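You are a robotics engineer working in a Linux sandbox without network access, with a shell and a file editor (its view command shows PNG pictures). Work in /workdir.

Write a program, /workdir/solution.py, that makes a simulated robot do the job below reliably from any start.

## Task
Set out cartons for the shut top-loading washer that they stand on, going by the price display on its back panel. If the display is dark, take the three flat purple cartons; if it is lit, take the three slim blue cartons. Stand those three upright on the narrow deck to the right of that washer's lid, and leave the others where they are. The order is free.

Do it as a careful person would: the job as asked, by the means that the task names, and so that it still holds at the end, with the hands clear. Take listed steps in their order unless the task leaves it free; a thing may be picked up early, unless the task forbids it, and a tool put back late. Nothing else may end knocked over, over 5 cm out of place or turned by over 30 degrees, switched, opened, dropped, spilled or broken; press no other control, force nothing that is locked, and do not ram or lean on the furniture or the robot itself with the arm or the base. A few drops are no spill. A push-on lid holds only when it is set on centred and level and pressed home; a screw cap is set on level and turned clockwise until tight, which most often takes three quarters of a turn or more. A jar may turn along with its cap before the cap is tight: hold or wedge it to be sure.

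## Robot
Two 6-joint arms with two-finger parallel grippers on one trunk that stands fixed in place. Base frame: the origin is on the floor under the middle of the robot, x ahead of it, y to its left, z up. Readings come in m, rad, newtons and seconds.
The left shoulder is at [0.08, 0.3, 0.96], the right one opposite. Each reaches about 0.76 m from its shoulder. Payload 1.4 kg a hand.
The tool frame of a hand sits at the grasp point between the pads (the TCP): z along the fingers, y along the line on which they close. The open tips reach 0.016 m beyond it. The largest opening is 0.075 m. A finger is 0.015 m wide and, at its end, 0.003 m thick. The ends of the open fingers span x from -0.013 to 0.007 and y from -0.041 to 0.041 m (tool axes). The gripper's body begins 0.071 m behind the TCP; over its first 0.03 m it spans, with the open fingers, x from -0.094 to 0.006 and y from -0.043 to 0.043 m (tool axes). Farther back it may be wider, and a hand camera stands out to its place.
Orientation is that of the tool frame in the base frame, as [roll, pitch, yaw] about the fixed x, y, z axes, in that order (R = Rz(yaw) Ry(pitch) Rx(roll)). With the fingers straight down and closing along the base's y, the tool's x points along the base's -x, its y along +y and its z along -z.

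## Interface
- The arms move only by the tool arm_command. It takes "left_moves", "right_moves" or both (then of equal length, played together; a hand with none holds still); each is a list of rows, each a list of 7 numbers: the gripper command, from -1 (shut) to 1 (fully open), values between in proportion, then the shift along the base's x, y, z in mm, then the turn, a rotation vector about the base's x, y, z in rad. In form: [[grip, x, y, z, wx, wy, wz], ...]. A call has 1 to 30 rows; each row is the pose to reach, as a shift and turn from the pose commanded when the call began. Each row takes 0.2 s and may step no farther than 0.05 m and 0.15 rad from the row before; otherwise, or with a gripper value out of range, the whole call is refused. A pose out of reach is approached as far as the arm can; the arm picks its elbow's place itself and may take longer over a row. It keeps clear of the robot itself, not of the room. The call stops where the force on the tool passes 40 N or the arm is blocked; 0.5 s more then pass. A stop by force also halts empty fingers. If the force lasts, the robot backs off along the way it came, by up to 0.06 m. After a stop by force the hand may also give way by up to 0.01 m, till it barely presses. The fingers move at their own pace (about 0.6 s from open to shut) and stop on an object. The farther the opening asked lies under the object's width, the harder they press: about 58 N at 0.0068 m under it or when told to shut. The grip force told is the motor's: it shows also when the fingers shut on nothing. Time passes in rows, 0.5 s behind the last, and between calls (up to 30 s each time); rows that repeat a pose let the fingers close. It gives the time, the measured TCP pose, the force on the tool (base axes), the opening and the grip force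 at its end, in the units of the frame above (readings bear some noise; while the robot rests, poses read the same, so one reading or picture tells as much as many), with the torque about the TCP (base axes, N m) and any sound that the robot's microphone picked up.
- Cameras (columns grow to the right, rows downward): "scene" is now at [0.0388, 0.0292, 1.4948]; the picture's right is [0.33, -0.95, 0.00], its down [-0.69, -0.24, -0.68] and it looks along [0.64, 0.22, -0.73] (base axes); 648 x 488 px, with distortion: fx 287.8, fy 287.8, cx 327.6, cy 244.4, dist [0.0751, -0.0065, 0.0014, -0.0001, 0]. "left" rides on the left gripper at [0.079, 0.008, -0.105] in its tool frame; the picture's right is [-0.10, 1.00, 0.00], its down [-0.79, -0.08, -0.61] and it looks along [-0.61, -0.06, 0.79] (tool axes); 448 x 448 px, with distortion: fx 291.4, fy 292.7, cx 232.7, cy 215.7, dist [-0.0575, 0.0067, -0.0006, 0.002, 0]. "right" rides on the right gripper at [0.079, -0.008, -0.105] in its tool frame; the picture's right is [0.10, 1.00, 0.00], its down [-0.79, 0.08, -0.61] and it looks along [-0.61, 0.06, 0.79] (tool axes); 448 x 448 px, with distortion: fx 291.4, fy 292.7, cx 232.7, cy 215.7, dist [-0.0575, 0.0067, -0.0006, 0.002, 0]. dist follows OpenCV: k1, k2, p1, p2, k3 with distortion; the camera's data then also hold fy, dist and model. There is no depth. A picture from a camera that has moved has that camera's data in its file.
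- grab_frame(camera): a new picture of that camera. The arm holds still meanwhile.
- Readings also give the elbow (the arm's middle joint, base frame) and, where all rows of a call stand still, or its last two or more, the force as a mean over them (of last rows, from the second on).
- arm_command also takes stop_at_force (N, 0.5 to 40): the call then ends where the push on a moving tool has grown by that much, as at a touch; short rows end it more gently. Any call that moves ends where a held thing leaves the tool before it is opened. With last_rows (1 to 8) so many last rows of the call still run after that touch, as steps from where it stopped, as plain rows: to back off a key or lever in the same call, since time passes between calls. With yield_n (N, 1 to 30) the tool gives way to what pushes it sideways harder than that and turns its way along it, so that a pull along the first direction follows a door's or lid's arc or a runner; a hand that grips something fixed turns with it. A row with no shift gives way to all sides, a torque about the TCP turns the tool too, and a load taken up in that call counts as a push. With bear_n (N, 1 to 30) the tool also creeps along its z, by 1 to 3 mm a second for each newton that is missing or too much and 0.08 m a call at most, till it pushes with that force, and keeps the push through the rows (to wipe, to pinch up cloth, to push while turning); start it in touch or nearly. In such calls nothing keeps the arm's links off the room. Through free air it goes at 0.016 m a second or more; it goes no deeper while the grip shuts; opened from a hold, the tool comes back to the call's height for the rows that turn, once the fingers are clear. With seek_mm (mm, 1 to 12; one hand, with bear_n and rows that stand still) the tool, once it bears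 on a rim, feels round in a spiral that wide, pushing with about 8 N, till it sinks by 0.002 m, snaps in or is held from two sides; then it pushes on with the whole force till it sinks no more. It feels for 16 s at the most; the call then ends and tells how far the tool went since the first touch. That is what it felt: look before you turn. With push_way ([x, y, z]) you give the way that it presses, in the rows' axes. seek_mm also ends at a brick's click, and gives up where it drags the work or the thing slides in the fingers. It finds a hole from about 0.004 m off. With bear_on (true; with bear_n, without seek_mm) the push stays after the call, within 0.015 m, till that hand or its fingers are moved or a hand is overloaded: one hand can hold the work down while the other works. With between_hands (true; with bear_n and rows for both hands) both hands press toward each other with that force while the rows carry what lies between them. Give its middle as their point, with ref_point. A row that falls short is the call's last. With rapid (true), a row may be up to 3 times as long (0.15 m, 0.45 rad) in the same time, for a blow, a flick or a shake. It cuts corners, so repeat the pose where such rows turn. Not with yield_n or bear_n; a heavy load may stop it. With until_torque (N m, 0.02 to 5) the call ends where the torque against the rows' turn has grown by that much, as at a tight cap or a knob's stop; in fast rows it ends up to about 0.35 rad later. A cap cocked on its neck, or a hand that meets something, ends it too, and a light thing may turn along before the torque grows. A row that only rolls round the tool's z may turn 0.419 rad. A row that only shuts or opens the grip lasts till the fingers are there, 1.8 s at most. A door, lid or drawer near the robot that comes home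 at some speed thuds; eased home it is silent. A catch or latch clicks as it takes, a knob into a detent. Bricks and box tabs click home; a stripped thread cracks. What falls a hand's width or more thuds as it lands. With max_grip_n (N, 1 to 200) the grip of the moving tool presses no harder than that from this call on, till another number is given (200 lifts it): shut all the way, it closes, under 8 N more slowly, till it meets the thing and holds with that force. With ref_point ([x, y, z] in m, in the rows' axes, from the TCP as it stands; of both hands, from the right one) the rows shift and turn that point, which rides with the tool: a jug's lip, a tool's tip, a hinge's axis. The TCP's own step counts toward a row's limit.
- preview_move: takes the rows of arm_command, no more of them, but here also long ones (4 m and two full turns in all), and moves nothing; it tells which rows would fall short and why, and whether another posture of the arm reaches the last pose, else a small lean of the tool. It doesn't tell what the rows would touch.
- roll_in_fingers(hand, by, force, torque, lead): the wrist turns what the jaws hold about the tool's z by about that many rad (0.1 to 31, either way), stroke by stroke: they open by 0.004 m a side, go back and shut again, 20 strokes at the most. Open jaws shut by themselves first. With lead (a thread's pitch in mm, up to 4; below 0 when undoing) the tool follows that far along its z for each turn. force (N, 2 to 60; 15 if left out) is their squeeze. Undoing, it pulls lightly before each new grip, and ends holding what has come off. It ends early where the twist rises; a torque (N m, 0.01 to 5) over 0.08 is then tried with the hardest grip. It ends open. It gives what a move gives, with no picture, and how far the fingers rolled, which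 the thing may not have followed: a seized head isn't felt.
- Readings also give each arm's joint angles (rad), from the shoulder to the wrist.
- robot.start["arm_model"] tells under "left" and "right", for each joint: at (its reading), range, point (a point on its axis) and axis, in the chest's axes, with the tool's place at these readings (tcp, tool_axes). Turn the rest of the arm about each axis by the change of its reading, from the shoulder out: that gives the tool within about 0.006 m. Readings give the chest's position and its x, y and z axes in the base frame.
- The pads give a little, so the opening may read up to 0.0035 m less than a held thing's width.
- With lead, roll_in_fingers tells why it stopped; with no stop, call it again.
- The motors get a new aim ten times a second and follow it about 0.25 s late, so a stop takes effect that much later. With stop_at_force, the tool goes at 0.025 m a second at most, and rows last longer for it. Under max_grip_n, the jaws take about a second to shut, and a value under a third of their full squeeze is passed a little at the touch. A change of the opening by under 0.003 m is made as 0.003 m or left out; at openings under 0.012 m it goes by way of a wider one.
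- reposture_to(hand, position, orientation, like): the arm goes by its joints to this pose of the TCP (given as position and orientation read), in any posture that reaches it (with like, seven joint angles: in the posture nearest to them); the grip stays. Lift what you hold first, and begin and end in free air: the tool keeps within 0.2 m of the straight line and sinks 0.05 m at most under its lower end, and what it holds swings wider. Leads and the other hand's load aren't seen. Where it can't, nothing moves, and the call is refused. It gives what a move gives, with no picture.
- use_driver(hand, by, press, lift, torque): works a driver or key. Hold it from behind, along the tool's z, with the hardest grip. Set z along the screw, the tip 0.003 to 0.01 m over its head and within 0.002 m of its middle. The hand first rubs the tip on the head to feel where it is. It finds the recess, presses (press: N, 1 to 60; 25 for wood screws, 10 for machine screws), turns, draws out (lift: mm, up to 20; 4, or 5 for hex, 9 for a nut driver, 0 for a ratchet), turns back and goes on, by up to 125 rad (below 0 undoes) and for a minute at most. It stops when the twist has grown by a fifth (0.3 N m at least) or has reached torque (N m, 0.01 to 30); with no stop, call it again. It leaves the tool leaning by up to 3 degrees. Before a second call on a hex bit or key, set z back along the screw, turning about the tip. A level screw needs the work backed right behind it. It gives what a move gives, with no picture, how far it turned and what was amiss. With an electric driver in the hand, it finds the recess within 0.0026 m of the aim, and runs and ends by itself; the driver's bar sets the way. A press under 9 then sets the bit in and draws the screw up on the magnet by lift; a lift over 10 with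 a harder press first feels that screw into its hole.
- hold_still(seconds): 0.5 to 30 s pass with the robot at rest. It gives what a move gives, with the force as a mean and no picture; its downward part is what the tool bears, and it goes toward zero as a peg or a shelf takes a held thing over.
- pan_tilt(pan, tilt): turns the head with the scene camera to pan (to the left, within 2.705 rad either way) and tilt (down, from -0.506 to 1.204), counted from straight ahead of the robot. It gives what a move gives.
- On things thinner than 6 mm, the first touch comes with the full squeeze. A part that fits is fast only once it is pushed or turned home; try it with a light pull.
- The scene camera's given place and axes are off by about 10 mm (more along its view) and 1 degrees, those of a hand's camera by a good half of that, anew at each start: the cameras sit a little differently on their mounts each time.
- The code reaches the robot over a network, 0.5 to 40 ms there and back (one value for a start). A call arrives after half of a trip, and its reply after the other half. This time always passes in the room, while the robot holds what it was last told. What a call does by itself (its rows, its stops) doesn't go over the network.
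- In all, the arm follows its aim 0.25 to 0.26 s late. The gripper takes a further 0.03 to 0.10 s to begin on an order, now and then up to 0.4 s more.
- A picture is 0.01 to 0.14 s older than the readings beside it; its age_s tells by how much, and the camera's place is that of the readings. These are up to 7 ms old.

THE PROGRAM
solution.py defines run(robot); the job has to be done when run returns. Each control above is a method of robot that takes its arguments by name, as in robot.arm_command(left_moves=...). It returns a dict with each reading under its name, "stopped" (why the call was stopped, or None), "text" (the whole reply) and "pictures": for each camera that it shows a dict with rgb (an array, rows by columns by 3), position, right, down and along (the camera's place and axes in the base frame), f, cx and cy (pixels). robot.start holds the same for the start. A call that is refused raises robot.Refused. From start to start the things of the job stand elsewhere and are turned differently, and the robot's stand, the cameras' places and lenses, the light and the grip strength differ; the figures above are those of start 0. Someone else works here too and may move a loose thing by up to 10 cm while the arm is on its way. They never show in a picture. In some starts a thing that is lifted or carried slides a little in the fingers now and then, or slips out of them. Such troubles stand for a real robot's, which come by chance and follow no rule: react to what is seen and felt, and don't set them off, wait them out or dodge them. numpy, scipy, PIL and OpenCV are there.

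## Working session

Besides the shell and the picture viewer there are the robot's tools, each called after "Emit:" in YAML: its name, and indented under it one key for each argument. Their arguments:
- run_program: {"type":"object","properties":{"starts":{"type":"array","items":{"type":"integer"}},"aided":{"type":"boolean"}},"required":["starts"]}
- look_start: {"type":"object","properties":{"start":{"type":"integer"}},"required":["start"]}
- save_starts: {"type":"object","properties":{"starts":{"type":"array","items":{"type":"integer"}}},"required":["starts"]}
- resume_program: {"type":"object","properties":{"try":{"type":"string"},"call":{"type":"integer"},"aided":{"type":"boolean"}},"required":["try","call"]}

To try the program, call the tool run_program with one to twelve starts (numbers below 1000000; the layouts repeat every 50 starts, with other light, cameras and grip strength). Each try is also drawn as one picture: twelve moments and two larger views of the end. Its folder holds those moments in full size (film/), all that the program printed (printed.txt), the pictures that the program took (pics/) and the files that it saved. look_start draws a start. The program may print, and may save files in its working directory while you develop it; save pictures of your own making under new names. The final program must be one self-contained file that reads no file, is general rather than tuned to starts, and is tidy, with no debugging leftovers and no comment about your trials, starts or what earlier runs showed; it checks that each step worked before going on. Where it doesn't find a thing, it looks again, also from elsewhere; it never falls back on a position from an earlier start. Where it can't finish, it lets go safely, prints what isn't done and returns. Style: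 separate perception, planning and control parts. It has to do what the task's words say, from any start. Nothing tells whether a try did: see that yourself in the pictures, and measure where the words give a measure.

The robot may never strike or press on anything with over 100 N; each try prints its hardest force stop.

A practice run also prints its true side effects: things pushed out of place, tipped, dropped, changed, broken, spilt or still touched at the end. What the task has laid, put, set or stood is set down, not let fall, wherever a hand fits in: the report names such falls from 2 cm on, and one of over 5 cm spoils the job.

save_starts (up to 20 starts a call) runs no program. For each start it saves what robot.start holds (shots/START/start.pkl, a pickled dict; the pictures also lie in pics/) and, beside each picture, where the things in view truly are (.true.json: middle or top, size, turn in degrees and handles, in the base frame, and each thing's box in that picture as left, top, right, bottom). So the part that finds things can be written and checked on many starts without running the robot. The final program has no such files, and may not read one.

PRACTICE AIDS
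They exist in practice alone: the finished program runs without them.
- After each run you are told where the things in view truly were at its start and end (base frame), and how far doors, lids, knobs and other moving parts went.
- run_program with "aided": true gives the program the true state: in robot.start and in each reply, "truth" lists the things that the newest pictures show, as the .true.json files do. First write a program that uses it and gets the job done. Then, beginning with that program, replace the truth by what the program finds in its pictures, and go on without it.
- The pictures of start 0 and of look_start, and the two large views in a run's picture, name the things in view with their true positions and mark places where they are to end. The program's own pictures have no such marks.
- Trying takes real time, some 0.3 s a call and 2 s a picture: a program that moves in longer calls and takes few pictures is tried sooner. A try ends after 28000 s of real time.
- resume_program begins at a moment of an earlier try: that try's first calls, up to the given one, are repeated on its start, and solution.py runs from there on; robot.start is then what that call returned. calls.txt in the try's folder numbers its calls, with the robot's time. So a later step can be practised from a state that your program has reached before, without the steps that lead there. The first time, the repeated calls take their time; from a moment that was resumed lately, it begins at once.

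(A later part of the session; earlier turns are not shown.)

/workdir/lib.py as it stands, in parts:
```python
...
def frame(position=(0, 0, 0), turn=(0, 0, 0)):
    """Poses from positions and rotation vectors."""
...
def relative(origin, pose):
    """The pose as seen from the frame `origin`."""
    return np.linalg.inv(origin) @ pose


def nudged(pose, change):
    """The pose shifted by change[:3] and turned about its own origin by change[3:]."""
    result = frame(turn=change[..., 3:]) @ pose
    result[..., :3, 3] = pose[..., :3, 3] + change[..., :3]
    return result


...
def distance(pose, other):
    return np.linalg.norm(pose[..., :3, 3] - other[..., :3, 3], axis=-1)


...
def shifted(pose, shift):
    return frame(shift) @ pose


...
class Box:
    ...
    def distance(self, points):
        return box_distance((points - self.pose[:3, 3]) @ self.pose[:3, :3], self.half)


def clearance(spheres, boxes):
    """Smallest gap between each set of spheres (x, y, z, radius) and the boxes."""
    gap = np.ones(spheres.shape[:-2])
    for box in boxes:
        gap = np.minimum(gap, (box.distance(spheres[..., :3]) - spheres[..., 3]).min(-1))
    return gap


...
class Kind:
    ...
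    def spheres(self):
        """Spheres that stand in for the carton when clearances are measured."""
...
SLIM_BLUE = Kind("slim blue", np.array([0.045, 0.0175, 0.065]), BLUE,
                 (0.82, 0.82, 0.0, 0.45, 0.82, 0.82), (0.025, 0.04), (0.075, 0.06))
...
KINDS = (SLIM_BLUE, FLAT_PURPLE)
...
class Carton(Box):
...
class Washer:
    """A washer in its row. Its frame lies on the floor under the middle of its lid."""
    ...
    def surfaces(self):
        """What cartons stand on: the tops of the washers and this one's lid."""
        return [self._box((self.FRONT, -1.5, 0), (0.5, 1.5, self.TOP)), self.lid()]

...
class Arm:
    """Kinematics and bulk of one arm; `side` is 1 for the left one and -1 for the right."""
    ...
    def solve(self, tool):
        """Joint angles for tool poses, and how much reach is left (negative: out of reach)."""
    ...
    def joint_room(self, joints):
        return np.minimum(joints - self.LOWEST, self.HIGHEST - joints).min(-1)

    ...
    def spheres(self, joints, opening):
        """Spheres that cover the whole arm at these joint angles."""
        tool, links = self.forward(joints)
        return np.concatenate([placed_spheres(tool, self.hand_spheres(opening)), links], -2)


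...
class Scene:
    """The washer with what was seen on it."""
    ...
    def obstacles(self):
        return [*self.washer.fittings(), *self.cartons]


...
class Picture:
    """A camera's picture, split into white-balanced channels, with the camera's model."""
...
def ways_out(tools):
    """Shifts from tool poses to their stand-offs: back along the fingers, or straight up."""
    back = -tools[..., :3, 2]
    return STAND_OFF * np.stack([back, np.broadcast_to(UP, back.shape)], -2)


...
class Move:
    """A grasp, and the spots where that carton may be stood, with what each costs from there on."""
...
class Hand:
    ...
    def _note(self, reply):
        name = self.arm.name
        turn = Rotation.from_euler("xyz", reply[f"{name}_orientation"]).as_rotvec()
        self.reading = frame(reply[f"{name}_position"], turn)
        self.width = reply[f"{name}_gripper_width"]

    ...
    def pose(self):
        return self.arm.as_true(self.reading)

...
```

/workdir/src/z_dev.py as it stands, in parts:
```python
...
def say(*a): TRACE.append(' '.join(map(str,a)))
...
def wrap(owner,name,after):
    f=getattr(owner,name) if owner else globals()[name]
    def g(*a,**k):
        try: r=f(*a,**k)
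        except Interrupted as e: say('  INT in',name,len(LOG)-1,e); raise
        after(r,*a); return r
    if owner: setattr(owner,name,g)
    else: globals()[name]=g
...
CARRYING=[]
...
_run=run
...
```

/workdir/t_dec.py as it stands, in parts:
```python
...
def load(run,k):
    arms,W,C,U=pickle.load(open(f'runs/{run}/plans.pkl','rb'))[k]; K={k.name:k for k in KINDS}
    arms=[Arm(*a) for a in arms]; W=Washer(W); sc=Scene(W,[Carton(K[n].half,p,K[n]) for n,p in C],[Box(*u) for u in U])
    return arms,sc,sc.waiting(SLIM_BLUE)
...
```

View /workdir/w/m11047.png

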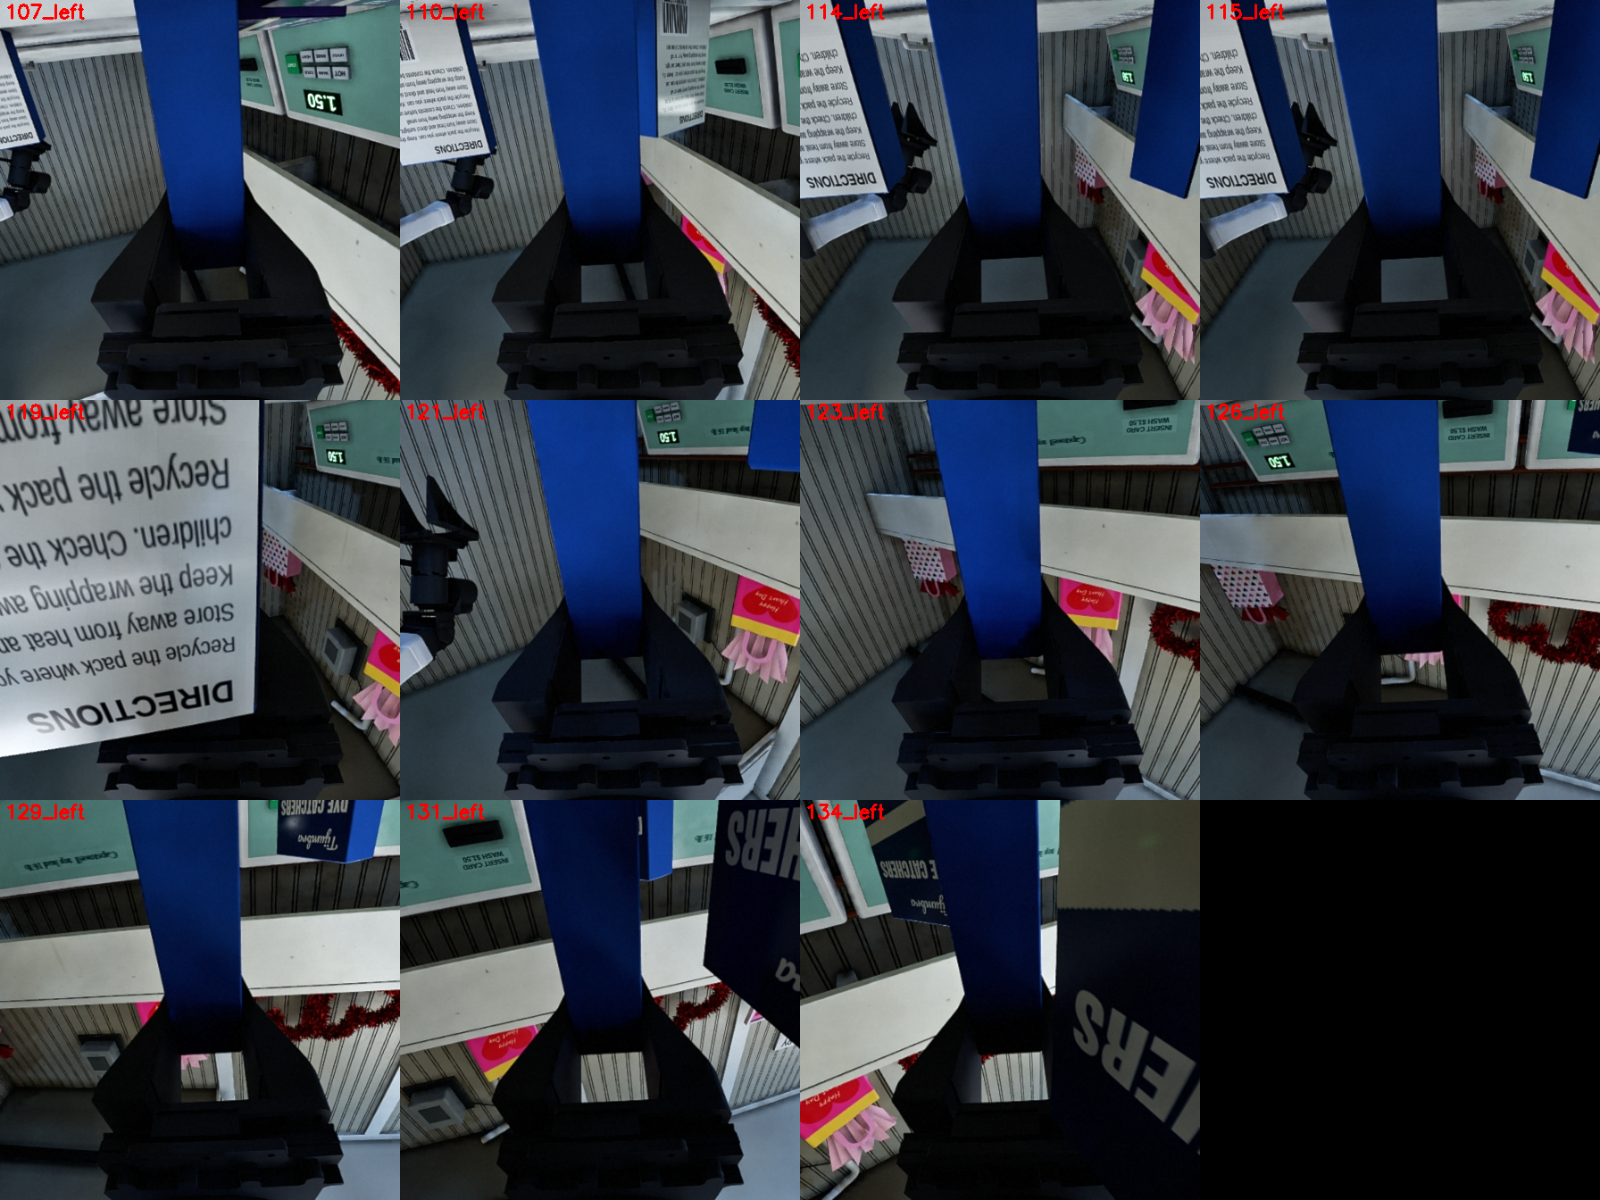

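```bash
cd /workdir && export OMP_NUM_THREADS=1 && cat runs/019_start11047/pics/114_left.json; echo; cat runs/019_start11047/pics/000_left.json; echo; cat src/z_dev.py; ls src; cat t_sim.py; cat common.py
```

```text
{"position": [0.5592, 0.1192, 0.9792], "right": [0.9971, -0.0003, 0.0759], "down": [-0.0666, 0.4759, 0.8769], "along": [-0.0364, -0.8795, 0.4745], "f": 291.4, "cx": 232.7, "cy": 215.7, "fy": 292.7, "dist": [-0.0575, 0.0067, -0.0006, 0.002, 0], "model": "radial", "age_s": 0.11}
{"position": [0.2259, 0.3096, 1.138], "right": [0.097, 0.9953, 0.0058], "down": [0.7843, -0.08, 0.6152], "along": [0.6127, -0.0552, -0.7884], "f": 291.4, "cx": 232.7, "cy": 215.7, "fy": 292.7, "dist": [-0.0575, 0.0067, -0.0006, 0.002, 0], "model": "radial", "age_s": 0.087}


# ---------------- dev
import pickle, time, traceback
LOG=[]; TRACE=[]; SEEN=set(); PLANS=[]; TRUE={}
np.set_printoptions(suppress=True,linewidth=200,precision=1)
def say(*a): TRACE.append(' '.join(map(str,a)))
def hd(T): return round(np.degrees(np.arctan2(-T[0,1],T[1,1])))
def pl(T): return f"{(1000*(T[:3,3]-TRUE.get('shift',0))).round().astype(int).tolist()}{hd(T)}"
class Spy:
    def __init__(s,r): s._r=r; s.start=r.start; s.Refused=r.Refused; LOG.append(('start',{},r.start)); s.note(r.start)
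    def note(s,rep):
        for t in rep.get('truth') or []:
            if t['name']=='washer five lid': TRUE['lid']=np.array([*t['centre'][:2],0])
        now=[(t['name'][:3],*(1000*np.array(t['centre'])).round().astype(int).tolist(),round(t['yaw']),t.get('tilt')) for t in rep.get('truth') or [] if 'box' in t['name']]
        new=[t for t in now if t not in SEEN]; SEEN.update(now)
        if new: say('   truth',len(LOG)-1,*new)
    def __getattr__(s,n):
        f=getattr(s._r,n)
        def g(**kw):
            rep=f(**kw); LOG.append((n,kw,rep))
            if rep.get('stopped'): say('   STOP',len(LOG)-1,rep['t'],rep['stopped'][:100])
            snd=[k for k in rep if 'sound' in k or 'hear' in k or 'micro' in k]
            if snd: say('   SOUND',len(LOG)-1,[rep[k] for k in snd])
            if n=='grab_frame': s.note(rep)
            return rep
        return g
def wrap(owner,name,after):
    f=getattr(owner,name) if owner else globals()[name]
    def g(*a,**k):
        try: r=f(*a,**k)
        except Interrupted as e: say('  INT in',name,len(LOG)-1,e); raise
        after(r,*a); return r
    if owner: setattr(owner,name,g)
    else: globals()[name]=g
FITS=[]
wrap(None,'fit_edges',lambda r,*a:FITS.append(r))
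def on_look(r,pic,tool,mount,screen,scene,held=None,alt=()):
    doubt=None; G=[tool]*3+list(alt); FF=FITS[-len(G):]; k=int(np.argmin([0 if r.tool is None else abs(nudged(g,f.values[:6])-r.tool).sum() for g,f in zip(G,FF)])); f=FF[k]; e=difference(nudged(G[k],f.values[:6]),tool); FITS.clear()
    say('  look',len(LOG)-1,'OK' if r.tool is not None else 'FAIL',k,(e[:3]*1000).round().astype(int),np.degrees(e[3:6]),' '.join(f'{m}/{v}' for m,v in zip(f.matched,f.visible)),
        ('held' if r.hold is not None else 'NOHOLD') if held else [ (difference(p,c.pose)[[0,1,5]]*(1000,1000,57.3)).round().astype(int).tolist() for c,p in r.cartons.items() if c.kind is SLIM_BLUE])
    LOOKS.append((len(LOG)-1,tool,mount,screen,scene.washer.pose,[(c.kind.name,c.pose,c.well_seen) for c in scene.cartons],doubt,held.pose if held else None))
LOOKS=[]
wrap(None,'locate_hand',on_look)
def on_survey(r,j,pic):
    if 'lid' in TRUE: TRUE['shift']=j.washer.pose[:3,3]-TRUE['lid']
    say('survey',len(LOG)-1,[pl(c.pose) for c in j.scene.of_kind(j.kind)],len(j.scene.cartons),'margins',[round(1000*float(j.washer.deck_margin(c.kind,c.pose))) for c in j.scene.of_kind(j.kind) if c not in j.waiting()])
wrap(Job,'update_scene',on_survey)
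def on_move(m,arms,scene,*a):
    import types; P=types.SimpleNamespace(arms=arms,scene=scene)
    PLANS.append(([(a.name,a.side,a.errors) for a in P.arms],P.scene.washer.pose,[(c.kind.name,c.pose) for c in P.scene.cartons],[(b.half,b.pose) for b in P.scene.unseen]))
    if m is None: return
    g=m.grasp; say('MOVE',g.arm.name,pl(g.carton.pose),'dip',round(np.degrees(np.arctan2(-g.hold[2,2],g.hold[0,2]))),'skew',(hd(g.tool)-hd(g.carton.pose)+90)%180-90,'open',g.opening,'up' if g.way_out[2]>.069 else '','cost',round(g.cost,1),'to','deck' if m.spots[0,2,3]<.98 else 'LID')
wrap(None,'next_move',on_move)
wrap(None,'cut_short',lambda *a:say('  CUT SHORT'))
wrap(None,'plan_delivery',lambda r,m,hold,place,*a:say('  plan',pl(r[0]),'cost',round(r[3],1)) if CARRYING else None)
CARRYING=[]
_c=Job.carry
def carry(*a):
    CARRYING.append(1)
    try: return _c(*a)
    finally: CARRYING.clear()
Job.carry=carry
wrap(Hand,'set_fingers',lambda r,h,o:say('  fingers',len(LOG)-1,o,'->',h.width,pl(h.pose)))
def on_lower(r,h):
    say('  lowered',len(LOG)-1,pl(h.pose),'F',[LOG[k][2][h.arm.name+'_force'][2].round(1).item() if hasattr(LOG[k][2][h.arm.name+'_force'][2],'round') else LOG[k][2][h.arm.name+'_force'][2] for k in range(-5,0) if LOG[k][0]=='arm_command'])
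    if 'lid' in TRUE: h.picture()
wrap(Hand,'lower_until_borne',on_lower)
def on_hold(r,j,h,*a):
    c=h.pose@np.linalg.inv(r); say('  est',len(LOG)-1,pl(c),'tilt',np.degrees(c[2,:2]).round(),'hold',(r[:3,3]*1000).round(),'w',h.width)
wrap(Job,'hold_of',on_hold)
wrap(Hand,'follow',lambda *a:None)
for n in('approach','take','carry','withdraw','check_undisturbed'): wrap(Job,n,lambda *a:None)
_run=run
def run(robot):
    try: _run(Spy(robot))
    except Exception: say(traceback.format_exc()); raise
    finally:
        pickle.dump((LOG,LOOKS),open('log.pkl','wb')); pickle.dump(PLANS,open('plans.pkl','wb')); open('trace.txt','w').write('\n'.join(TRACE)+'\n')
a_geometry.py
b_models.py
c_perception.py
d_planning.py
e_control.py
f_job.py
z_dev.py
# offline job simulation with hidden flat cartons, arm errors, random cut-shorts and moved things
from t_plan import *
from t_dec import load
import glob
EYE=np.array([.04,.03,1.49])
ERR=[p[0] for r in sorted(glob.glob('runs/01[4-7]*')) for p in pickle.load(open(r+'/plans.pkl','rb'))[-1:]]
def loc(sc,T): return f'{(1000*sc.washer.local(T[:3,3])[:2]+(0,277)).round().astype(int).tolist()}{hd(T)}'.replace(', ',',')
def seen(sc,hid,first=False):
    tall=sc.of_kind(SLIM_BLUE); vis=[c for c in hid if all(hidden_place(EYE,t).distance(c.pose[:3,3])>-.015 or abs(sc.washer.local(c.pose[:3,3])[0]-sc.washer.local(t.pose[:3,3])[0])<.03 for t in tall)]
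    for c in vis: hid.remove(c)
    cs=sc.cartons+vis
    return Scene(sc.washer,cs,still_unseen(EYE,tall,sc) if len(cs)<6 else [])
def disturb(sc,hid,rng):
    c=rng.choice(sc.waiting(SLIM_BLUE))
    for _ in range(100):
        a=rng.uniform(0,6.28); p=shifted(c.pose,rng.uniform(.04,.1)*np.array([np.cos(a),np.sin(a),0]))
        if sc.washer.lid_margin(SLIM_BLUE,p)>0 and clearance(placed_spheres(p,SLIM_BLUE.spheres),sc.without(c).obstacles()+hid)>.02: return sc.with_moved(c,p)
    return sc
def play(arms,sc,hid=(),rng=None,p=0,dist=False):
    out='';t0=time.time();hid=list(hid);failed=[];at=rng.integers(3) if dist else -1
    for k in range(14):
        if k==at and sc.waiting(SLIM_BLUE): sc=disturb(sc,hid,rng); out+='|D'
        sc=seen(sc,hid); wait=sc.waiting(SLIM_BLUE)
        if not wait: return 'OK '+out+f' {time.time()-t0:.0f}s'
        m=next_move(arms,sc,SLIM_BLUE,REGRASP+max(0,k+len(wait)-3),failed)
        if m is None:
            pickle.dump((arms,sc),open(f'w/jam{CASE}.pkl','wb'))
            return 'JAM '+out+str([loc(sc,c.pose) for c in sc.cartons])+f' unseen {len(sc.unseen)}'
        g=m.grasp; ar=sc.without(g.carton); o=g.tool@np.linalg.inv(g.hold); spot,way,r,cc=plan_delivery(m,g.hold,o,ar); tag='' if g.carton in wait else 'R'
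        if rng is not None and k<4 and rng.random()<p:
            failed.append(g); h=shifted(g.hold,(0,0,.018))
            pl=r[int(rng.uniform(.3,.95)*len(r))]@np.linalg.inv(g.hold); spot,way,r,c2=plan_delivery(cut_short(m,o,pl,sc.washer),h,pl,ar); tag+='*' if c2<UNFIT else '*BLOCKED'
        out+=f'|{tag}{g.arm.name[0]}{loc(sc,spot)} c{g.cost+cc:.0f}'
        if rng is not None: spot=nudged(spot,rng.normal(size=6)*(.003,.003,0,0,0,.03))
        sc=sc.with_moved(g.carton,spot)
    return 'LOOP '+out
if __name__=='__main__':
    for a in sys.argv[1:]:
        CASE=a
        if ':' in a:
            arms,sc,_=load(a.split(':')[0],int(a.split(':')[1])); sc=replace(sc,unseen=[sc.washer.lid()]); print(a,play(arms,sc),flush=True)
        else:
            rng=np.random.default_rng(int(a)); sc=true_scene(int(a)%50); arms=[Arm(*e) for e in ERR[rng.integers(len(ERR))]]
            print(a,play(arms,Scene(sc.washer,sc.of_kind(SLIM_BLUE),[sc.washer.lid()]),sc.of_kind(FLAT_PURPLE),rng,.3,int(a)>=1000),flush=True)
import pickle, json, numpy as np, cv2
def load(s):
    d=pickle.load(open(f'shots/{s}/start.pkl','rb'))
    t=json.load(open(f'shots/{s}/pics/000_scene.true.json'))['things']
    return d,t
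def proj(p,P):
    P=np.atleast_2d(np.asarray(P,float))
    R=np.array([p['right'],p['down'],p['along']])
    c=(P-p['position'])@R.T
    x=c[:,0]/c[:,2];y=c[:,1]/c[:,2]
    k1,k2,p1,p2,k3=p['dist']
    r2=x*x+y*y
    f=1+k1*r2+k2*r2*r2+k3*r2**3
    xd=x*f+2*p1*x*y+p2*(r2+2*x*x); yd=y*f+p1*(r2+2*y*y)+2*p2*x*y
    return np.stack([p['f']*xd+p['cx'],p['fy']*yd+p['cy']],1)
from scipy.spatial.transform import Rotation as Rot
def corners(c,size,yaw):
    S=np.array([[i,j,k] for i in(-1,1) for j in(-1,1) for k in(-1,1)])*np.array(size)/2
    return Rot.from_euler('z',yaw,degrees=True).apply(S)+c
def lidc(t):
    dk=[x for x in t if 'deck' in x['name']][0]['top']
    return np.array([dk[0]+0.003,dk[1]+0.277,0.])
def perturb(p,x):
    q=dict(p); r=Rot.from_rotvec(x[3:6])
    q['position']=p['position']+x[:3]
    for k in('right','down','along'): q[k]=r.apply(p[k])
    return q
```

```bash
cd /workdir && export OMP_NUM_THREADS=1 && cat > replay.py <<'E'
# offline replay of an unaided try from its saved pictures (readings are rebuilt from the cameras' places)
import sys, glob, os, json, pickle, numpy as np
from PIL import Image
src=open(sys.argv[2] if len(sys.argv)>2 else 'lib.py').read()+open('src/z_dev.py').read()
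G={'__name__':'sol'}; import types; M=types.ModuleType('sol'); sys.modules['sol']=M; exec(compile(src,'sol','exec'),M.__dict__); globals().update({k:v for k,v in M.__dict__.items() if not k.startswith('__')})
run_dir='runs/'+sys.argv[1]
def pic(p):
    d=json.load(open(p[:-4]+'.json')); d['rgb']=np.array(Image.open(p).convert('RGB')); return d
ref=pickle.load(open('runs/020_start11047/log.pkl','rb'))[0][0][2]
def rd(rep,n): return frame(rep[n+'_position'],Rotation.from_euler('xyz',rep[n+'_orientation']).as_rotvec())
MOUNT={n:relative(rd(ref,n),Picture(ref['pictures'][n]).pose) for n in('left','right')}
class Mock:
    class Refused(Exception): pass
    def __init__(s):
        s.q=[p for p in sorted(glob.glob(run_dir+'/pics/*.png')) if not os.path.basename(p).startswith('000')]
        P={n:pic(f'{run_dir}/pics/000_{n}.png') for n in('left','right','scene')}
        s.T={n:Picture(P[n]).pose@np.linalg.inv(MOUNT[n]) for n in MOUNT}; s.C=dict(s.T); s.w={n:.0749 for n in MOUNT}
        s.start=s.rep(P); s.hands={}
    def rep(s,P={}):
        r={'stopped':None,'pictures':P,'t':0}
        for n,T in s.T.items():
            r[n+'_position']=T[:3,3]; r[n+'_orientation']=Rotation.from_matrix(T[:3,:3]).as_euler('xyz'); r[n+'_gripper_width']=s.w[n]; r[n+'_force']=[0,0,0]
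        return r
    def pan_tilt(s,**k): return s.rep()
    def arm_command(s,stop_at_force=None,max_grip_n=None,**k):
        (key,rows),=k.items(); n=key[:-6]; row=np.array(rows[-1])
        s.C[n]=nudged(s.C[n],row[1:]/np.repeat((1000,1),3)); s.w[n]=max((row[0]+1)/2*.075,.0335)
        T=shifted(s.C[n],(0,0,-.007 if row[0]==-1 else -.002))
        if max_grip_n is None and stop_at_force is None: s.T[n]=T
        return s.rep()
    def grab_frame(s,camera):
        if not s.q or not s.q[0].endswith(camera+'.png'): raise SystemExit(f'out of step: wants {camera}, next {s.q[:1]}')
        p=s.q.pop(0); d=pic(p); say('   PIC',os.path.basename(p))
        if camera in MOUNT:
            s.T[camera]=Picture(d).pose@np.linalg.inv(MOUNT[camera]); HANDS[camera].reading=s.T[camera]
        return s.rep({camera:d})
HANDS={}
wrap(Hand,'__init__',lambda r,h,*a:HANDS.__setitem__(h.arm.name,h))
DEL=[]
_pd=M.plan_delivery
def pd(move,hold,place,scene,fav=None):
    r=_pd(move,hold,place,scene,fav)
    if CARRYING:
        g=move.grasp; DEL.append(dict(arm=(g.arm.name,g.arm.side,g.arm.errors.copy()),spots=move.spots,prospects=move.prospects,hold=hold,place=place,washer=scene.washer.pose,cartons=[(c.kind.name,c.pose) for c in scene.cartons],fav=fav,res=r,origin=g.carton.pose,unseen=[(b.half,b.pose) for b in scene.unseen]))
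    return r
M.plan_delivery=pd
try: M._run(Mock())
finally:
    print('\n'.join(TRACE)); pickle.dump(DEL,open('w/del.pkl','wb'))
E
timeout 550 python3 replay.py 019_start11047 2>&1 | cut -c1-190 | tail -110
```

```text
The display is lit: the slim blue cartons are wanted.
Setting the carton down on the way: it has slid in the fingers.
   PIC 005_scene.png
   PIC 006_scene.png
survey -1 ['[543, 122, 984]167', '[438, 209, 984]-75', '[628, 222, 984]88'] 4 margins []
   PIC 009_left.png
  look -1 OK 0 [-2  1  1] [ 0.4  0.5 -0.8] 217/226 50/74 97/186 83/86 43/60 [[0, 0, 0], [1, -1, 1], [2, 1, 4]]
   PIC 013_right.png
  look -1 OK 1 [  4 -14  -5] [-3.3  1.2  0.6] 113/139 69/102 82/129 29/39 27/30 [[-2, 2, 3], [1, 3, -5], [1, 2, 2]]
   PIC 016_scene.png
survey -1 ['[543, 122, 984]167', '[438, 209, 984]-76', '[628, 222, 984]88'] 4 margins []
MOVE left [543, 122, 984]167 dip 50 skew 0 open 0.075  cost 1.5 to deck
   PIC 019_scene.png
   PIC 021_scene.png
   PIC 022_left.png
  look -1 OK 0 [ 2  1 -1] [ 0.4  0.3 -0.1] 146/163 140/140 41/80 57/70 0/0 [[-1, 1, 0], [3, 1, -3], [2, 1, -1]]
   PIC 025_left.png
  look -1 OK 1 [ 0 -2 -1] [ 0.1 -0.2 -0.1] 78/98 132/132 34/34 0/0 0/0 [[-1, 1, 2], [1, 0, 0]]
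   PIC 030_scene.png
  fingers -1 0 -> 0.0335 [526, 129, 1002]-11
   PIC 035_left.png
  look -1 OK 0 [-2  0  0] [-0.   0.1  0.2] 115/118 39/48 0/0 0/0 61/78 held
  est -1 [545, 123, 995]-12 tilt [0. 0.] hold [-22.   0.  31.] w 0.0335
  plan [443, -31, 973]0 cost 17.5
  CUT SHORT
Traceback (most recent call last):
  File "sol", line 1645, in make_move
  File "sol", line 1707, in g
  File "sol", line 1737, in carry
  File "sol", line 1607, in carry
  File "sol", line 1707, in g
  File "sol", line 1595, in hold_of
  File "sol", line 1426, in look
  File "sol", line 1417, in picture
  File "/workdir/replay.py", line 32, in grab_frame
    if not s.q or not s.q[0].endswith(camera+'.png'): raise SystemExit(f'out of step: wants {camera}, next {s.q[:1]}')
                                                      ^^^^^^^^^^^^^^^^^^^^^^^^^^^^^^^^^^^^^^^^^^^^^^^^^^^^^^^^^^^^^^^^
SystemExit: out of step: wants left, next ['runs/019_start11047/pics/036_scene.png']

During handling of the above exception, another exception occurred:

Traceback (most recent call last):
  File "/workdir/replay.py", line 47, in <module>
    try: M._run(Mock())
         ~~~~~~^^^^^^^^
  File "sol", line 1673, in run
  File "sol", line 1666, in do
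  File "sol", line 1650, in make_move
  File "sol", line 1633, in set_down
  File "sol", line 1709, in g
  File "sol", line 1742, in on_lower
IndexError: list index out of range
```

```bash
cd /workdir && export OMP_NUM_THREADS=1 && python3 - <<'E'
s=open('replay.py').read()
s=s.replace("T=shifted(s.C[n],(0,0,-.007 if row[0]==-1 else -.002))","T=nudged(s.T[n],row[1:]/np.repeat((1000,1),3))")
s=s.replace("HANDS={}\n","HANDS={}; M.MOST_SLIDE=1; LOG.extend([('x',{},{})]*5)\n")
open('replay.py','w').write(s)
E
timeout 550 python3 replay.py 019_start11047 2>&1 | cut -c1-190 | tail -110
```

```text
   PIC 036_scene.png
   PIC 038_left.png
  look 4 OK 0 [3 2 0] [ 0.2  0.2 -0. ] 123/140 16/16 78/95 0/0 100/132 held
  est 4 [487, 57, 1006]-5 tilt [-2.  0.] hold [-20.  -1.  26.] w 0.0335
  plan [443, -31, 973]0 cost 14.6
   PIC 039_scene.png
   PIC 041_left.png
  look 4 OK 0 [ 1 -1 -2] [ 0.2 -0.1  0.1] 124/137 0/0 53/59 0/0 92/132 held
  est 4 [443, -31, 997]-1 tilt [-3.  1.] hold [-22.  -0.  26.] w 0.0335
  plan [443, -31, 973]0 cost 14.0
  lowered 4 [420, -29, 1036]-1 F []
  fingers 4 0.06 -> 0.06 [420, -29, 1036]-1
   PIC 054_scene.png
survey 4 ['[442, -33, 973]0', '[438, 208, 984]-75', '[628, 222, 984]87'] 5 margins [30]
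MOVE left [438, 208, 984]-75 dip 20 skew 0 open 0.075 up cost 0.8 to deck
   PIC 057_scene.png
   PIC 059_scene.png
   PIC 060_left.png
  look 4 OK 1 [1 5 7] [-0.7 -1.2  0.6] 129/152 0/0 52/52 0/0 0/0 0/0 [[2, -2, -1]]
   PIC 063_left.png
  look 4 OK 1 [-1 -1 -2] [-0.2  0.6 -0.3] 125/153 0/0 118/118 0/0 0/0 0/0 [[0, -2, -2]]
   PIC 064_scene.png
  fingers 4 0 -> 0.0335 [436, 226, 1009]-77
   PIC 067_left.png
  look 4 OK 0 [ 1 -2  0] [ 0.2  0.2 -0.1] 124/152 0/0 0/0 0/0 0/0 100/126 held
  est 4 [439, 204, 1004]-77 tilt [ 1. -1.] hold [-20.  -0.  19.] w 0.0335
  plan [683, -21, 973]-30 cost 23.2
   PIC 068_scene.png
   PIC 070_left.png
  look 4 OK 0 [0 2 0] [ 0.6 -0.   0.2] 86/106 0/0 0/0 0/0 0/0 92/127 held
  est 4 [485, 99, 1000]-64 tilt [-2. -0.] hold [-21.  -0.  18.] w 0.0335
  plan [683, -21, 973]-30 cost 17.1
   PIC 071_scene.png
   PIC 073_left.png
  look 4 OK 1 [ 0  0 -7] [ 0.5 -0.1 -0.3] 83/93 0/0 0/0 0/0 0/0 98/122 held
  est 4 [584, 42, 991]-47 tilt [-0.  0.] hold [-19.  -0.  20.] w 0.0335
  plan [683, -21, 973]-30 cost 16.3
   PIC 074_scene.png
   PIC 077_left.png
  look 4 OK 0 [ 0 -1 -1] [-0.  -0.1 -0.3] 128/134 0/0 0/0 0/0 0/0 94/117 held
  est 4 [681, -20, 994]-30 tilt [-3. -0.] hold [-20.   0.  23.] w 0.0335
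  plan [683, -21, 973]-30 cost 15.6
  lowered 4 [663, -5, 1033]-29 F []
  fingers 4 0.06 -> 0.06 [663, -5, 1033]-29
   PIC 092_scene.png
survey 4 ['[442, -33, 973]0', '[687, -24, 973]-31', '[628, 222, 984]87'] 5 margins [30, 19]
MOVE left [628, 222, 984]87 dip 10 skew 25 open 0.075  cost 11.8 to deck
   PIC 095_scene.png
   PIC 097_scene.png
   PIC 098_left.png
  look 4 OK 0 [2 2 6] [-0.6  0.4  0.3] 59/74 56/56 0/0 84/98 5/27 0/0 [[-2, 0, -3], [0, -1, -2]]
   PIC 101_left.png
  look 4 OK 0 [ 2 -3 -2] [-0.3  0.3  0. ] 36/52 49/56 0/0 102/110 22/37 0/0 [[1, 0, -3], [0, -3, -2]]
   PIC 104_scene.png
  fingers 4 0 -> 0.0335 [631, 239, 1015]-70
   PIC 107_left.png
  look 4 OK 0 [-3 -2  1] [ 0.4 -0.   0.3] 52/66 56/62 0/0 11/41 0/0 85/107 held
  est 4 [637, 214, 1000]-70 tilt [ 1. -0.] hold [-25.  -2.  35.] w 0.0335
  plan [563, -21, 973]-90 cost 12.0
   PIC 108_scene.png
   PIC 110_left.png
  look 4 OK 0 [ 2  5 -2] [ 0.2 -0.  -0.6] 41/50 81/84 36/36 0/0 0/0 89/110 held
  est 4 [587, 112, 998]-78 tilt [-3. -0.] hold [-26.  -0.  36.] w 0.0335
  plan [563, -21, 973]-90 cost 8.7
   PIC 111_scene.png
   PIC 114_left.png
  look 4 OK 0 [ 0 -1 -2] [0.3 0.  0.3] 40/40 85/104 58/58 0/0 0/0 85/109 held
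  est 4 [563, -19, 995]-89 tilt [-4. -1.] hold [-28.  -0.  38.] w 0.0335
  plan [563, -31, 973]30 cost 768.7
  CUT SHORT
   PIC 115_left.png
  look 4 OK 0 [ 0 -1  0] [ 0. -0.  0.] 40/40 89/104 58/58 0/0 0/0 91/111 held
  est 4 [563, -20, 995]-89 tilt [-4. -1.] hold [-28.  -0.  38.] w 0.0335
  plan [563, -31, 973]30 cost 784.2
   PIC 119_left.png
  look 4 OK 0 [-2  0  0] [ 0.5  0.1 -0.2] 45/45 0/0 0/0 0/0 0/0 0/0 NOHOLD
  est 4 [488, -123, 1015]-81 tilt [-1. -1.] hold [-28.  -0.  38.] w 0.0335
  plan [563, -11, 973]30 cost 774.5
   PIC 121_left.png
  look 4 FAIL 0 [-1 -1  1] [-0.2 -0.1 -0.3] 25/25 1/4 0/0 0/0 0/0 85/106 held
  est 4 [417, -144, 1068]-59 tilt [-2. -0.] hold [-26.  -0.  39.] w 0.0335
  plan [608, -34, 973]-89 cost 329.6
  INT in follow 4 the arm fell short
  CUT SHORT
   PIC 123_left.png
  look 4 FAIL 0 [ 0 -2  2] [-0.3 -0.3 -0.3] 28/28 0/0 0/0 0/0 0/0 87/108 held
  est 4 [461, -158, 1053]-38 tilt [-1.  1.] hold [-27.   0.  39.] w 0.0335
  plan [563, -11, 973]30 cost 790.0
  INT in follow 4 the arm fell short
  CUT SHORT
   PIC 126_left.png
  look 4 OK 1 [-3 -3 -2] [-0.5 -0.8 -0.3] 63/63 0/0 20/20 0/0 0/0 84/106 held
  est 4 [501, -162, 1042]-21 tilt [-3. -0.] hold [-28.  -0.  42.] w 0.0335
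  plan [583, -11, 973]30 cost 702.6
   PIC 129_left.png
  look 4 OK 1 [-1 -4  1] [ 0.  -0.4 -0.1] 36/36 0/0 63/65 0/0 0/0 75/103 held
  est 4 [540, -125, 1034]-3 tilt [1. 0.] hold [-26.  -1.  43.] w 0.0335
  plan [563, -11, 973]30 cost 641.0
   PIC 131_left.png
  look 4 OK 1 [3 0 2] [ 0.  -0.5  0. ] 32/32 36/36 36/40 0/0 0/0 87/111 held
  est 4 [553, -75, 1031]13 tilt [-1.  1.] hold [-30.   0.  40.] w 0.0335
  plan [583, -11, 973]30 cost 736.7
   PIC 134_left.png
  look 4 OK 1 [ 0 -1  2] [-0.1 -0.8  0.2] 17/17 32/38 51/55 0/0 0/0 79/95 held
  est 4 [583, -13, 1011]30 tilt [-1. -0.] hold [-31.   0.  38.] w 0.0335
  plan [583, -11, 973]30 cost 815.4
  lowered 4 [553, -28, 1052]30 F []
  fingers 4 0.06 -> 0.06 [553, -28, 1052]30
   PIC 145_scene.png
survey 4 ['[437, -31, 973]1', '[687, -23, 973]-29', '[596, -18, 973]-145'] 6 margins [31, 21, 17]
```

```bash
cd /workdir && export OMP_NUM_THREADS=1 && cat > t_del.py <<'E'
from lib import *
import pickle, types
np.set_printoptions(suppress=True,linewidth=200,precision=4)
K={k.name:k for k in KINDS}
def unpack(d):
    arm=Arm(*d['arm']); w=Washer(d['washer']); sc=Scene(w,[Carton(K[n].half,p,K[n]) for n,p in d['cartons']],[Box(*b) for b in d['unseen']])
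    g=types.SimpleNamespace(arm=arm,carton=Carton(SLIM_BLUE.half,d['origin'],SLIM_BLUE))
    return arm,sc,Move(g,d['spots'],d['prospects'])
def terms(arm,hold,spot,sc):
    tool=spot@hold
    for w in ways_out(tool):
        for s in (0,.5,1):
            j,r=arm.solve(shifted(tool,w*s)); sp=arm.spheres(j,.06)
            gaps=[(b.distance(sp[:,:3])-sp[:,3]) for b in sc.washer.surfaces()]
            print('   way',w.round(2),s,'reach',round(r,4),'room',round(arm.joint_room(j),3),'obst',round(float(clearance(sp,sc.obstacles())),4),'surf',[(round(g.min(),4),g.argmin()) for g in gaps],len(sp))
if __name__=='__main__':
    D=pickle.load(open('w/del.pkl','rb'))
    for i in (7,8,9):
        d=D[i]; arm,sc,m=unpack(d); h=d['hold']
        print(i,'hold',h[:3,3],np.degrees(np.arctan2(-h[2,2],h[0,2])),d['res'][3])
        terms(arm,h,D[8]['res'][0],sc)
E
python3 t_del.py
```

```text
7 hold [-0.0247 -0.0015  0.0347] 11.445463761437038 12.029343669007174
   way [-0.    0.07  0.01] 0 reach 0.0497 room 0.312 obst 0.041 surf [(np.float64(0.0207), np.int64(52)), (np.float64(0.0097), np.int64(52))] 62
   way [-0.    0.07  0.01] 0.5 reach 0.0468 room 0.261 obst 0.0548 surf [(np.float64(0.0276), np.int64(52)), (np.float64(0.0166), np.int64(52))] 62
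   way [-0.    0.07  0.01] 1 reach 0.0371 room 0.217 obst 0.0754 surf [(np.float64(0.0346), np.int64(52)), (np.float64(0.0236), np.int64(52))] 62
   way [0.   0.   0.07] 0 reach 0.0497 room 0.312 obst 0.041 surf [(np.float64(0.0207), np.int64(52)), (np.float64(0.0097), np.int64(52))] 62
   way [0.   0.   0.07] 0.5 reach 0.036 room 0.312 obst 0.0414 surf [(np.float64(0.0557), np.int64(52)), (np.float64(0.0447), np.int64(52))] 62
   way [0.   0.   0.07] 1 reach 0.0201 room 0.312 obst 0.0517 surf [(np.float64(0.0907), np.int64(52)), (np.float64(0.0797), np.int64(52))] 62
8 hold [-0.0264 -0.0001  0.0357] 8.874823555282225 8.740955821418956
   way [-0.    0.07  0.01] 0 reach 0.0602 room 0.288 obst 0.0426 surf [(np.float64(0.0157), np.int64(52)), (np.float64(0.0047), np.int64(52))] 62
   way [-0.    0.07  0.01] 0.5 reach 0.0588 room 0.233 obst 0.0577 surf [(np.float64(0.0211), np.int64(52)), (np.float64(0.0101), np.int64(52))] 62
   way [-0.    0.07  0.01] 1 reach 0.0496 room 0.182 obst 0.0722 surf [(np.float64(0.0265), np.int64(52)), (np.float64(0.0155), np.int64(52))] 62
   way [0.   0.   0.07] 0 reach 0.0602 room 0.288 obst 0.0426 surf [(np.float64(0.0157), np.int64(52)), (np.float64(0.0047), np.int64(52))] 62
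   way [0.   0.   0.07] 0.5 reach 0.0471 room 0.288 obst 0.0429 surf [(np.float64(0.0507), np.int64(52)), (np.float64(0.0397), np.int64(52))] 62
   way [0.   0.   0.07] 1 reach 0.0318 room 0.288 obst 0.054 surf [(np.float64(0.0857), np.int64(52)), (np.float64(0.0747), np.int64(52))] 62
9 hold [-0.0277 -0.0001  0.0383] 5.749708611612921 768.7431208117373
   way [0.   0.07 0.01] 0 reach 0.0702 room 0.245 obst 0.0429 surf [(np.float64(0.0114), np.int64(52)), (np.float64(0.0004), np.int64(52))] 62
   way [0.   0.07 0.01] 0.5 reach 0.071 room 0.184 obst 0.0587 surf [(np.float64(0.0149), np.int64(52)), (np.float64(0.0039), np.int64(52))] 62
   way [0.   0.07 0.01] 1 reach 0.0635 room 0.126 obst 0.0713 surf [(np.float64(0.0184), np.int64(52)), (np.float64(0.0074), np.int64(52))] 62
   way [0.   0.   0.07] 0 reach 0.0702 room 0.245 obst 0.0429 surf [(np.float64(0.0114), np.int64(52)), (np.float64(0.0004), np.int64(52))] 62
   way [0.   0.   0.07] 0.5 reach 0.0579 room 0.245 obst 0.0431 surf [(np.float64(0.0464), np.int64(52)), (np.float64(0.0354), np.int64(52))] 62
   way [0.   0.   0.07] 1 reach 0.0434 room 0.245 obst 0.0562 surf [(np.float64(0.0814), np.int64(52)), (np.float64(0.0704), np.int64(52))] 62
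```

```bash
cd /workdir && export OMP_NUM_THREADS=1 && python3 - <<'E'
import pickle,glob,numpy as np
for r in sorted(glob.glob('runs/01[678]*')):
    try: LOG,LOOKS=pickle.load(open(r+'/log.pkl','rb'))
    except Exception as e: print(r,e); continue
    seqs=[];cur=[]
    for l in LOOKS:
        if l[-1] is None:
            if cur: seqs.append(cur); cur=[]
        else:
            h=np.linalg.inv(l[-1]); cur.append(int(round(np.degrees(np.arctan2(-h[2,2],h[0,2])))))
    if cur: seqs.append(cur)
    print(r[5:],' | '.join(','.join(map(str,s)) for s in seqs))
E
grep -l "blocked" runs/01[5-9]*/printed.txt; cat ed.py
```

```text
016_start17 19,20,18,18 | 20,20,19,19 | 30,31,33 | 40,43,43,42,40
016_start21 29,31,31,32 | 30,29,30 | 10,11,12,12,8 | 30,31,31,28,26
016_start34 30,30,30,29 | 20,21,22,22,21 | 39,42,43,43,41
016_start35 10,10,11 | 20,21,21 | 30,29,33,31,32,40,33
016_start36 10,10,10,10 | 20,20,20,21 | 10,11,11 | 20,21,21,21
016_start37 30,30,30,30,30 | 29,29,28 | 49,46 | 20,21,22,22,21
016_start38 20,21,19,21 | 15,14,15,14,12 | 19,20,20,20,19,19
016_start41 10,11,11,11 | 20,21,14,11 | 20,20,20 | 30,31,29,28,29 | 30,30,33 | 30,31,31,32,33,24
016_start44 30,30,30,31 | 20,21,19 | 30,32,33,32,32
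016_start45 20,23,22 | 10,10,9,9,9 | 30,31,31,31,32,33
016_start46 30,31,30,31,30 | 21,23,22,20,21,23 | 31,31,32,31
016_start48 19,20,19,18 | 30,31,31 | 29,31,32,33,32
017_start100 15,15,14 | 20,21,20,20 | 15,19,18,17,14 | 20,22,24,21
017_start101 60,58,56 | 10,10,10,11 | 20,23,20,21,22,21,21
017_start102 20,21,19,19 | 30,31,29 | 30,31 | 40,41,43,43,42,42,40
017_start103 15,16,16,16 | 15,16,17 | 30,31,30,30,30
017_start104 40,41 | 10,10,10,11 | 20,23,22,22
017_start105 20,21,21 | 20,21,21 | 30,30,31,31,31,31,31,29
017_start106 10,10,10,10 | 20,21,22,22 | 30,31,31,32,31
017_start130 10,11,12 | 19,21,21 | 20,22,21,23
017_start140 30,31,32,32 | 15,17,17,18,19
017_start142 10,11,13 | 20,21,22,22 | 30,32,31,31,31
017_start147 50,57,51 | 10,12,13,13 | 30,30,30
017_start149 30,30,31 | 11,10,10,11,10,10 | 30,34,34 | 29,32,31,32,31,30
018_start140 30,31,30 | 20,20,20,20,20,18 | 21,20,20,21,22,18,21,14
018_start203 15,16,16,16 | 15,16,17 | 30,31,31 | 30,31,32
018_start207 30,30,31,31 | 31,32,32,31 | 30,31,32,31
018_start211 10,10,10,10,10 | 10,10,11,10,10 | 29,29,29,29,30,31,38,31
018_start212 30,32,31,32 | 9,11,11 | 20,22,22,21 | 30,31,31,31,31
018_start217 20,20,20,20 | 20,20,21,20 | 30,31,32,31,32,25
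018_start224 15,15,15,16 | 20,21,21,21,21 | 10,10,12,11
018_start229 15,16,16,16 | 15,16 | 15,17,16 | 30,30,32,33,32,33
018_start233 30,31 | 10,10,9,8 | 20,22,21 | 30,32,30 | 15,16,16
018_start238 20,20,20,22 | 15,16,14 | 20,21,21,22,21,21,21,21
018_start239 49,50,50 | 20,21,22,22 | 20,21,21,20 | 20,21,21,20 | 30,33,32,31,30
018_start246 30,30,31,30,30 | 20,24,24,22,23,23 | 41,42,43,42
runs/016_start36/printed.txt
runs/017_start140/printed.txt
runs/018_start233/printed.txt
runs/019_start11047/printed.txt
def edit(p,pairs):
    p='/workdir/'+p; s=open(p).read()
    for a,b in pairs:
        assert s.count(a)==1,(p,s.count(a),a)
        s=s.replace(a,b)
    open(p,'w').write(s)
```

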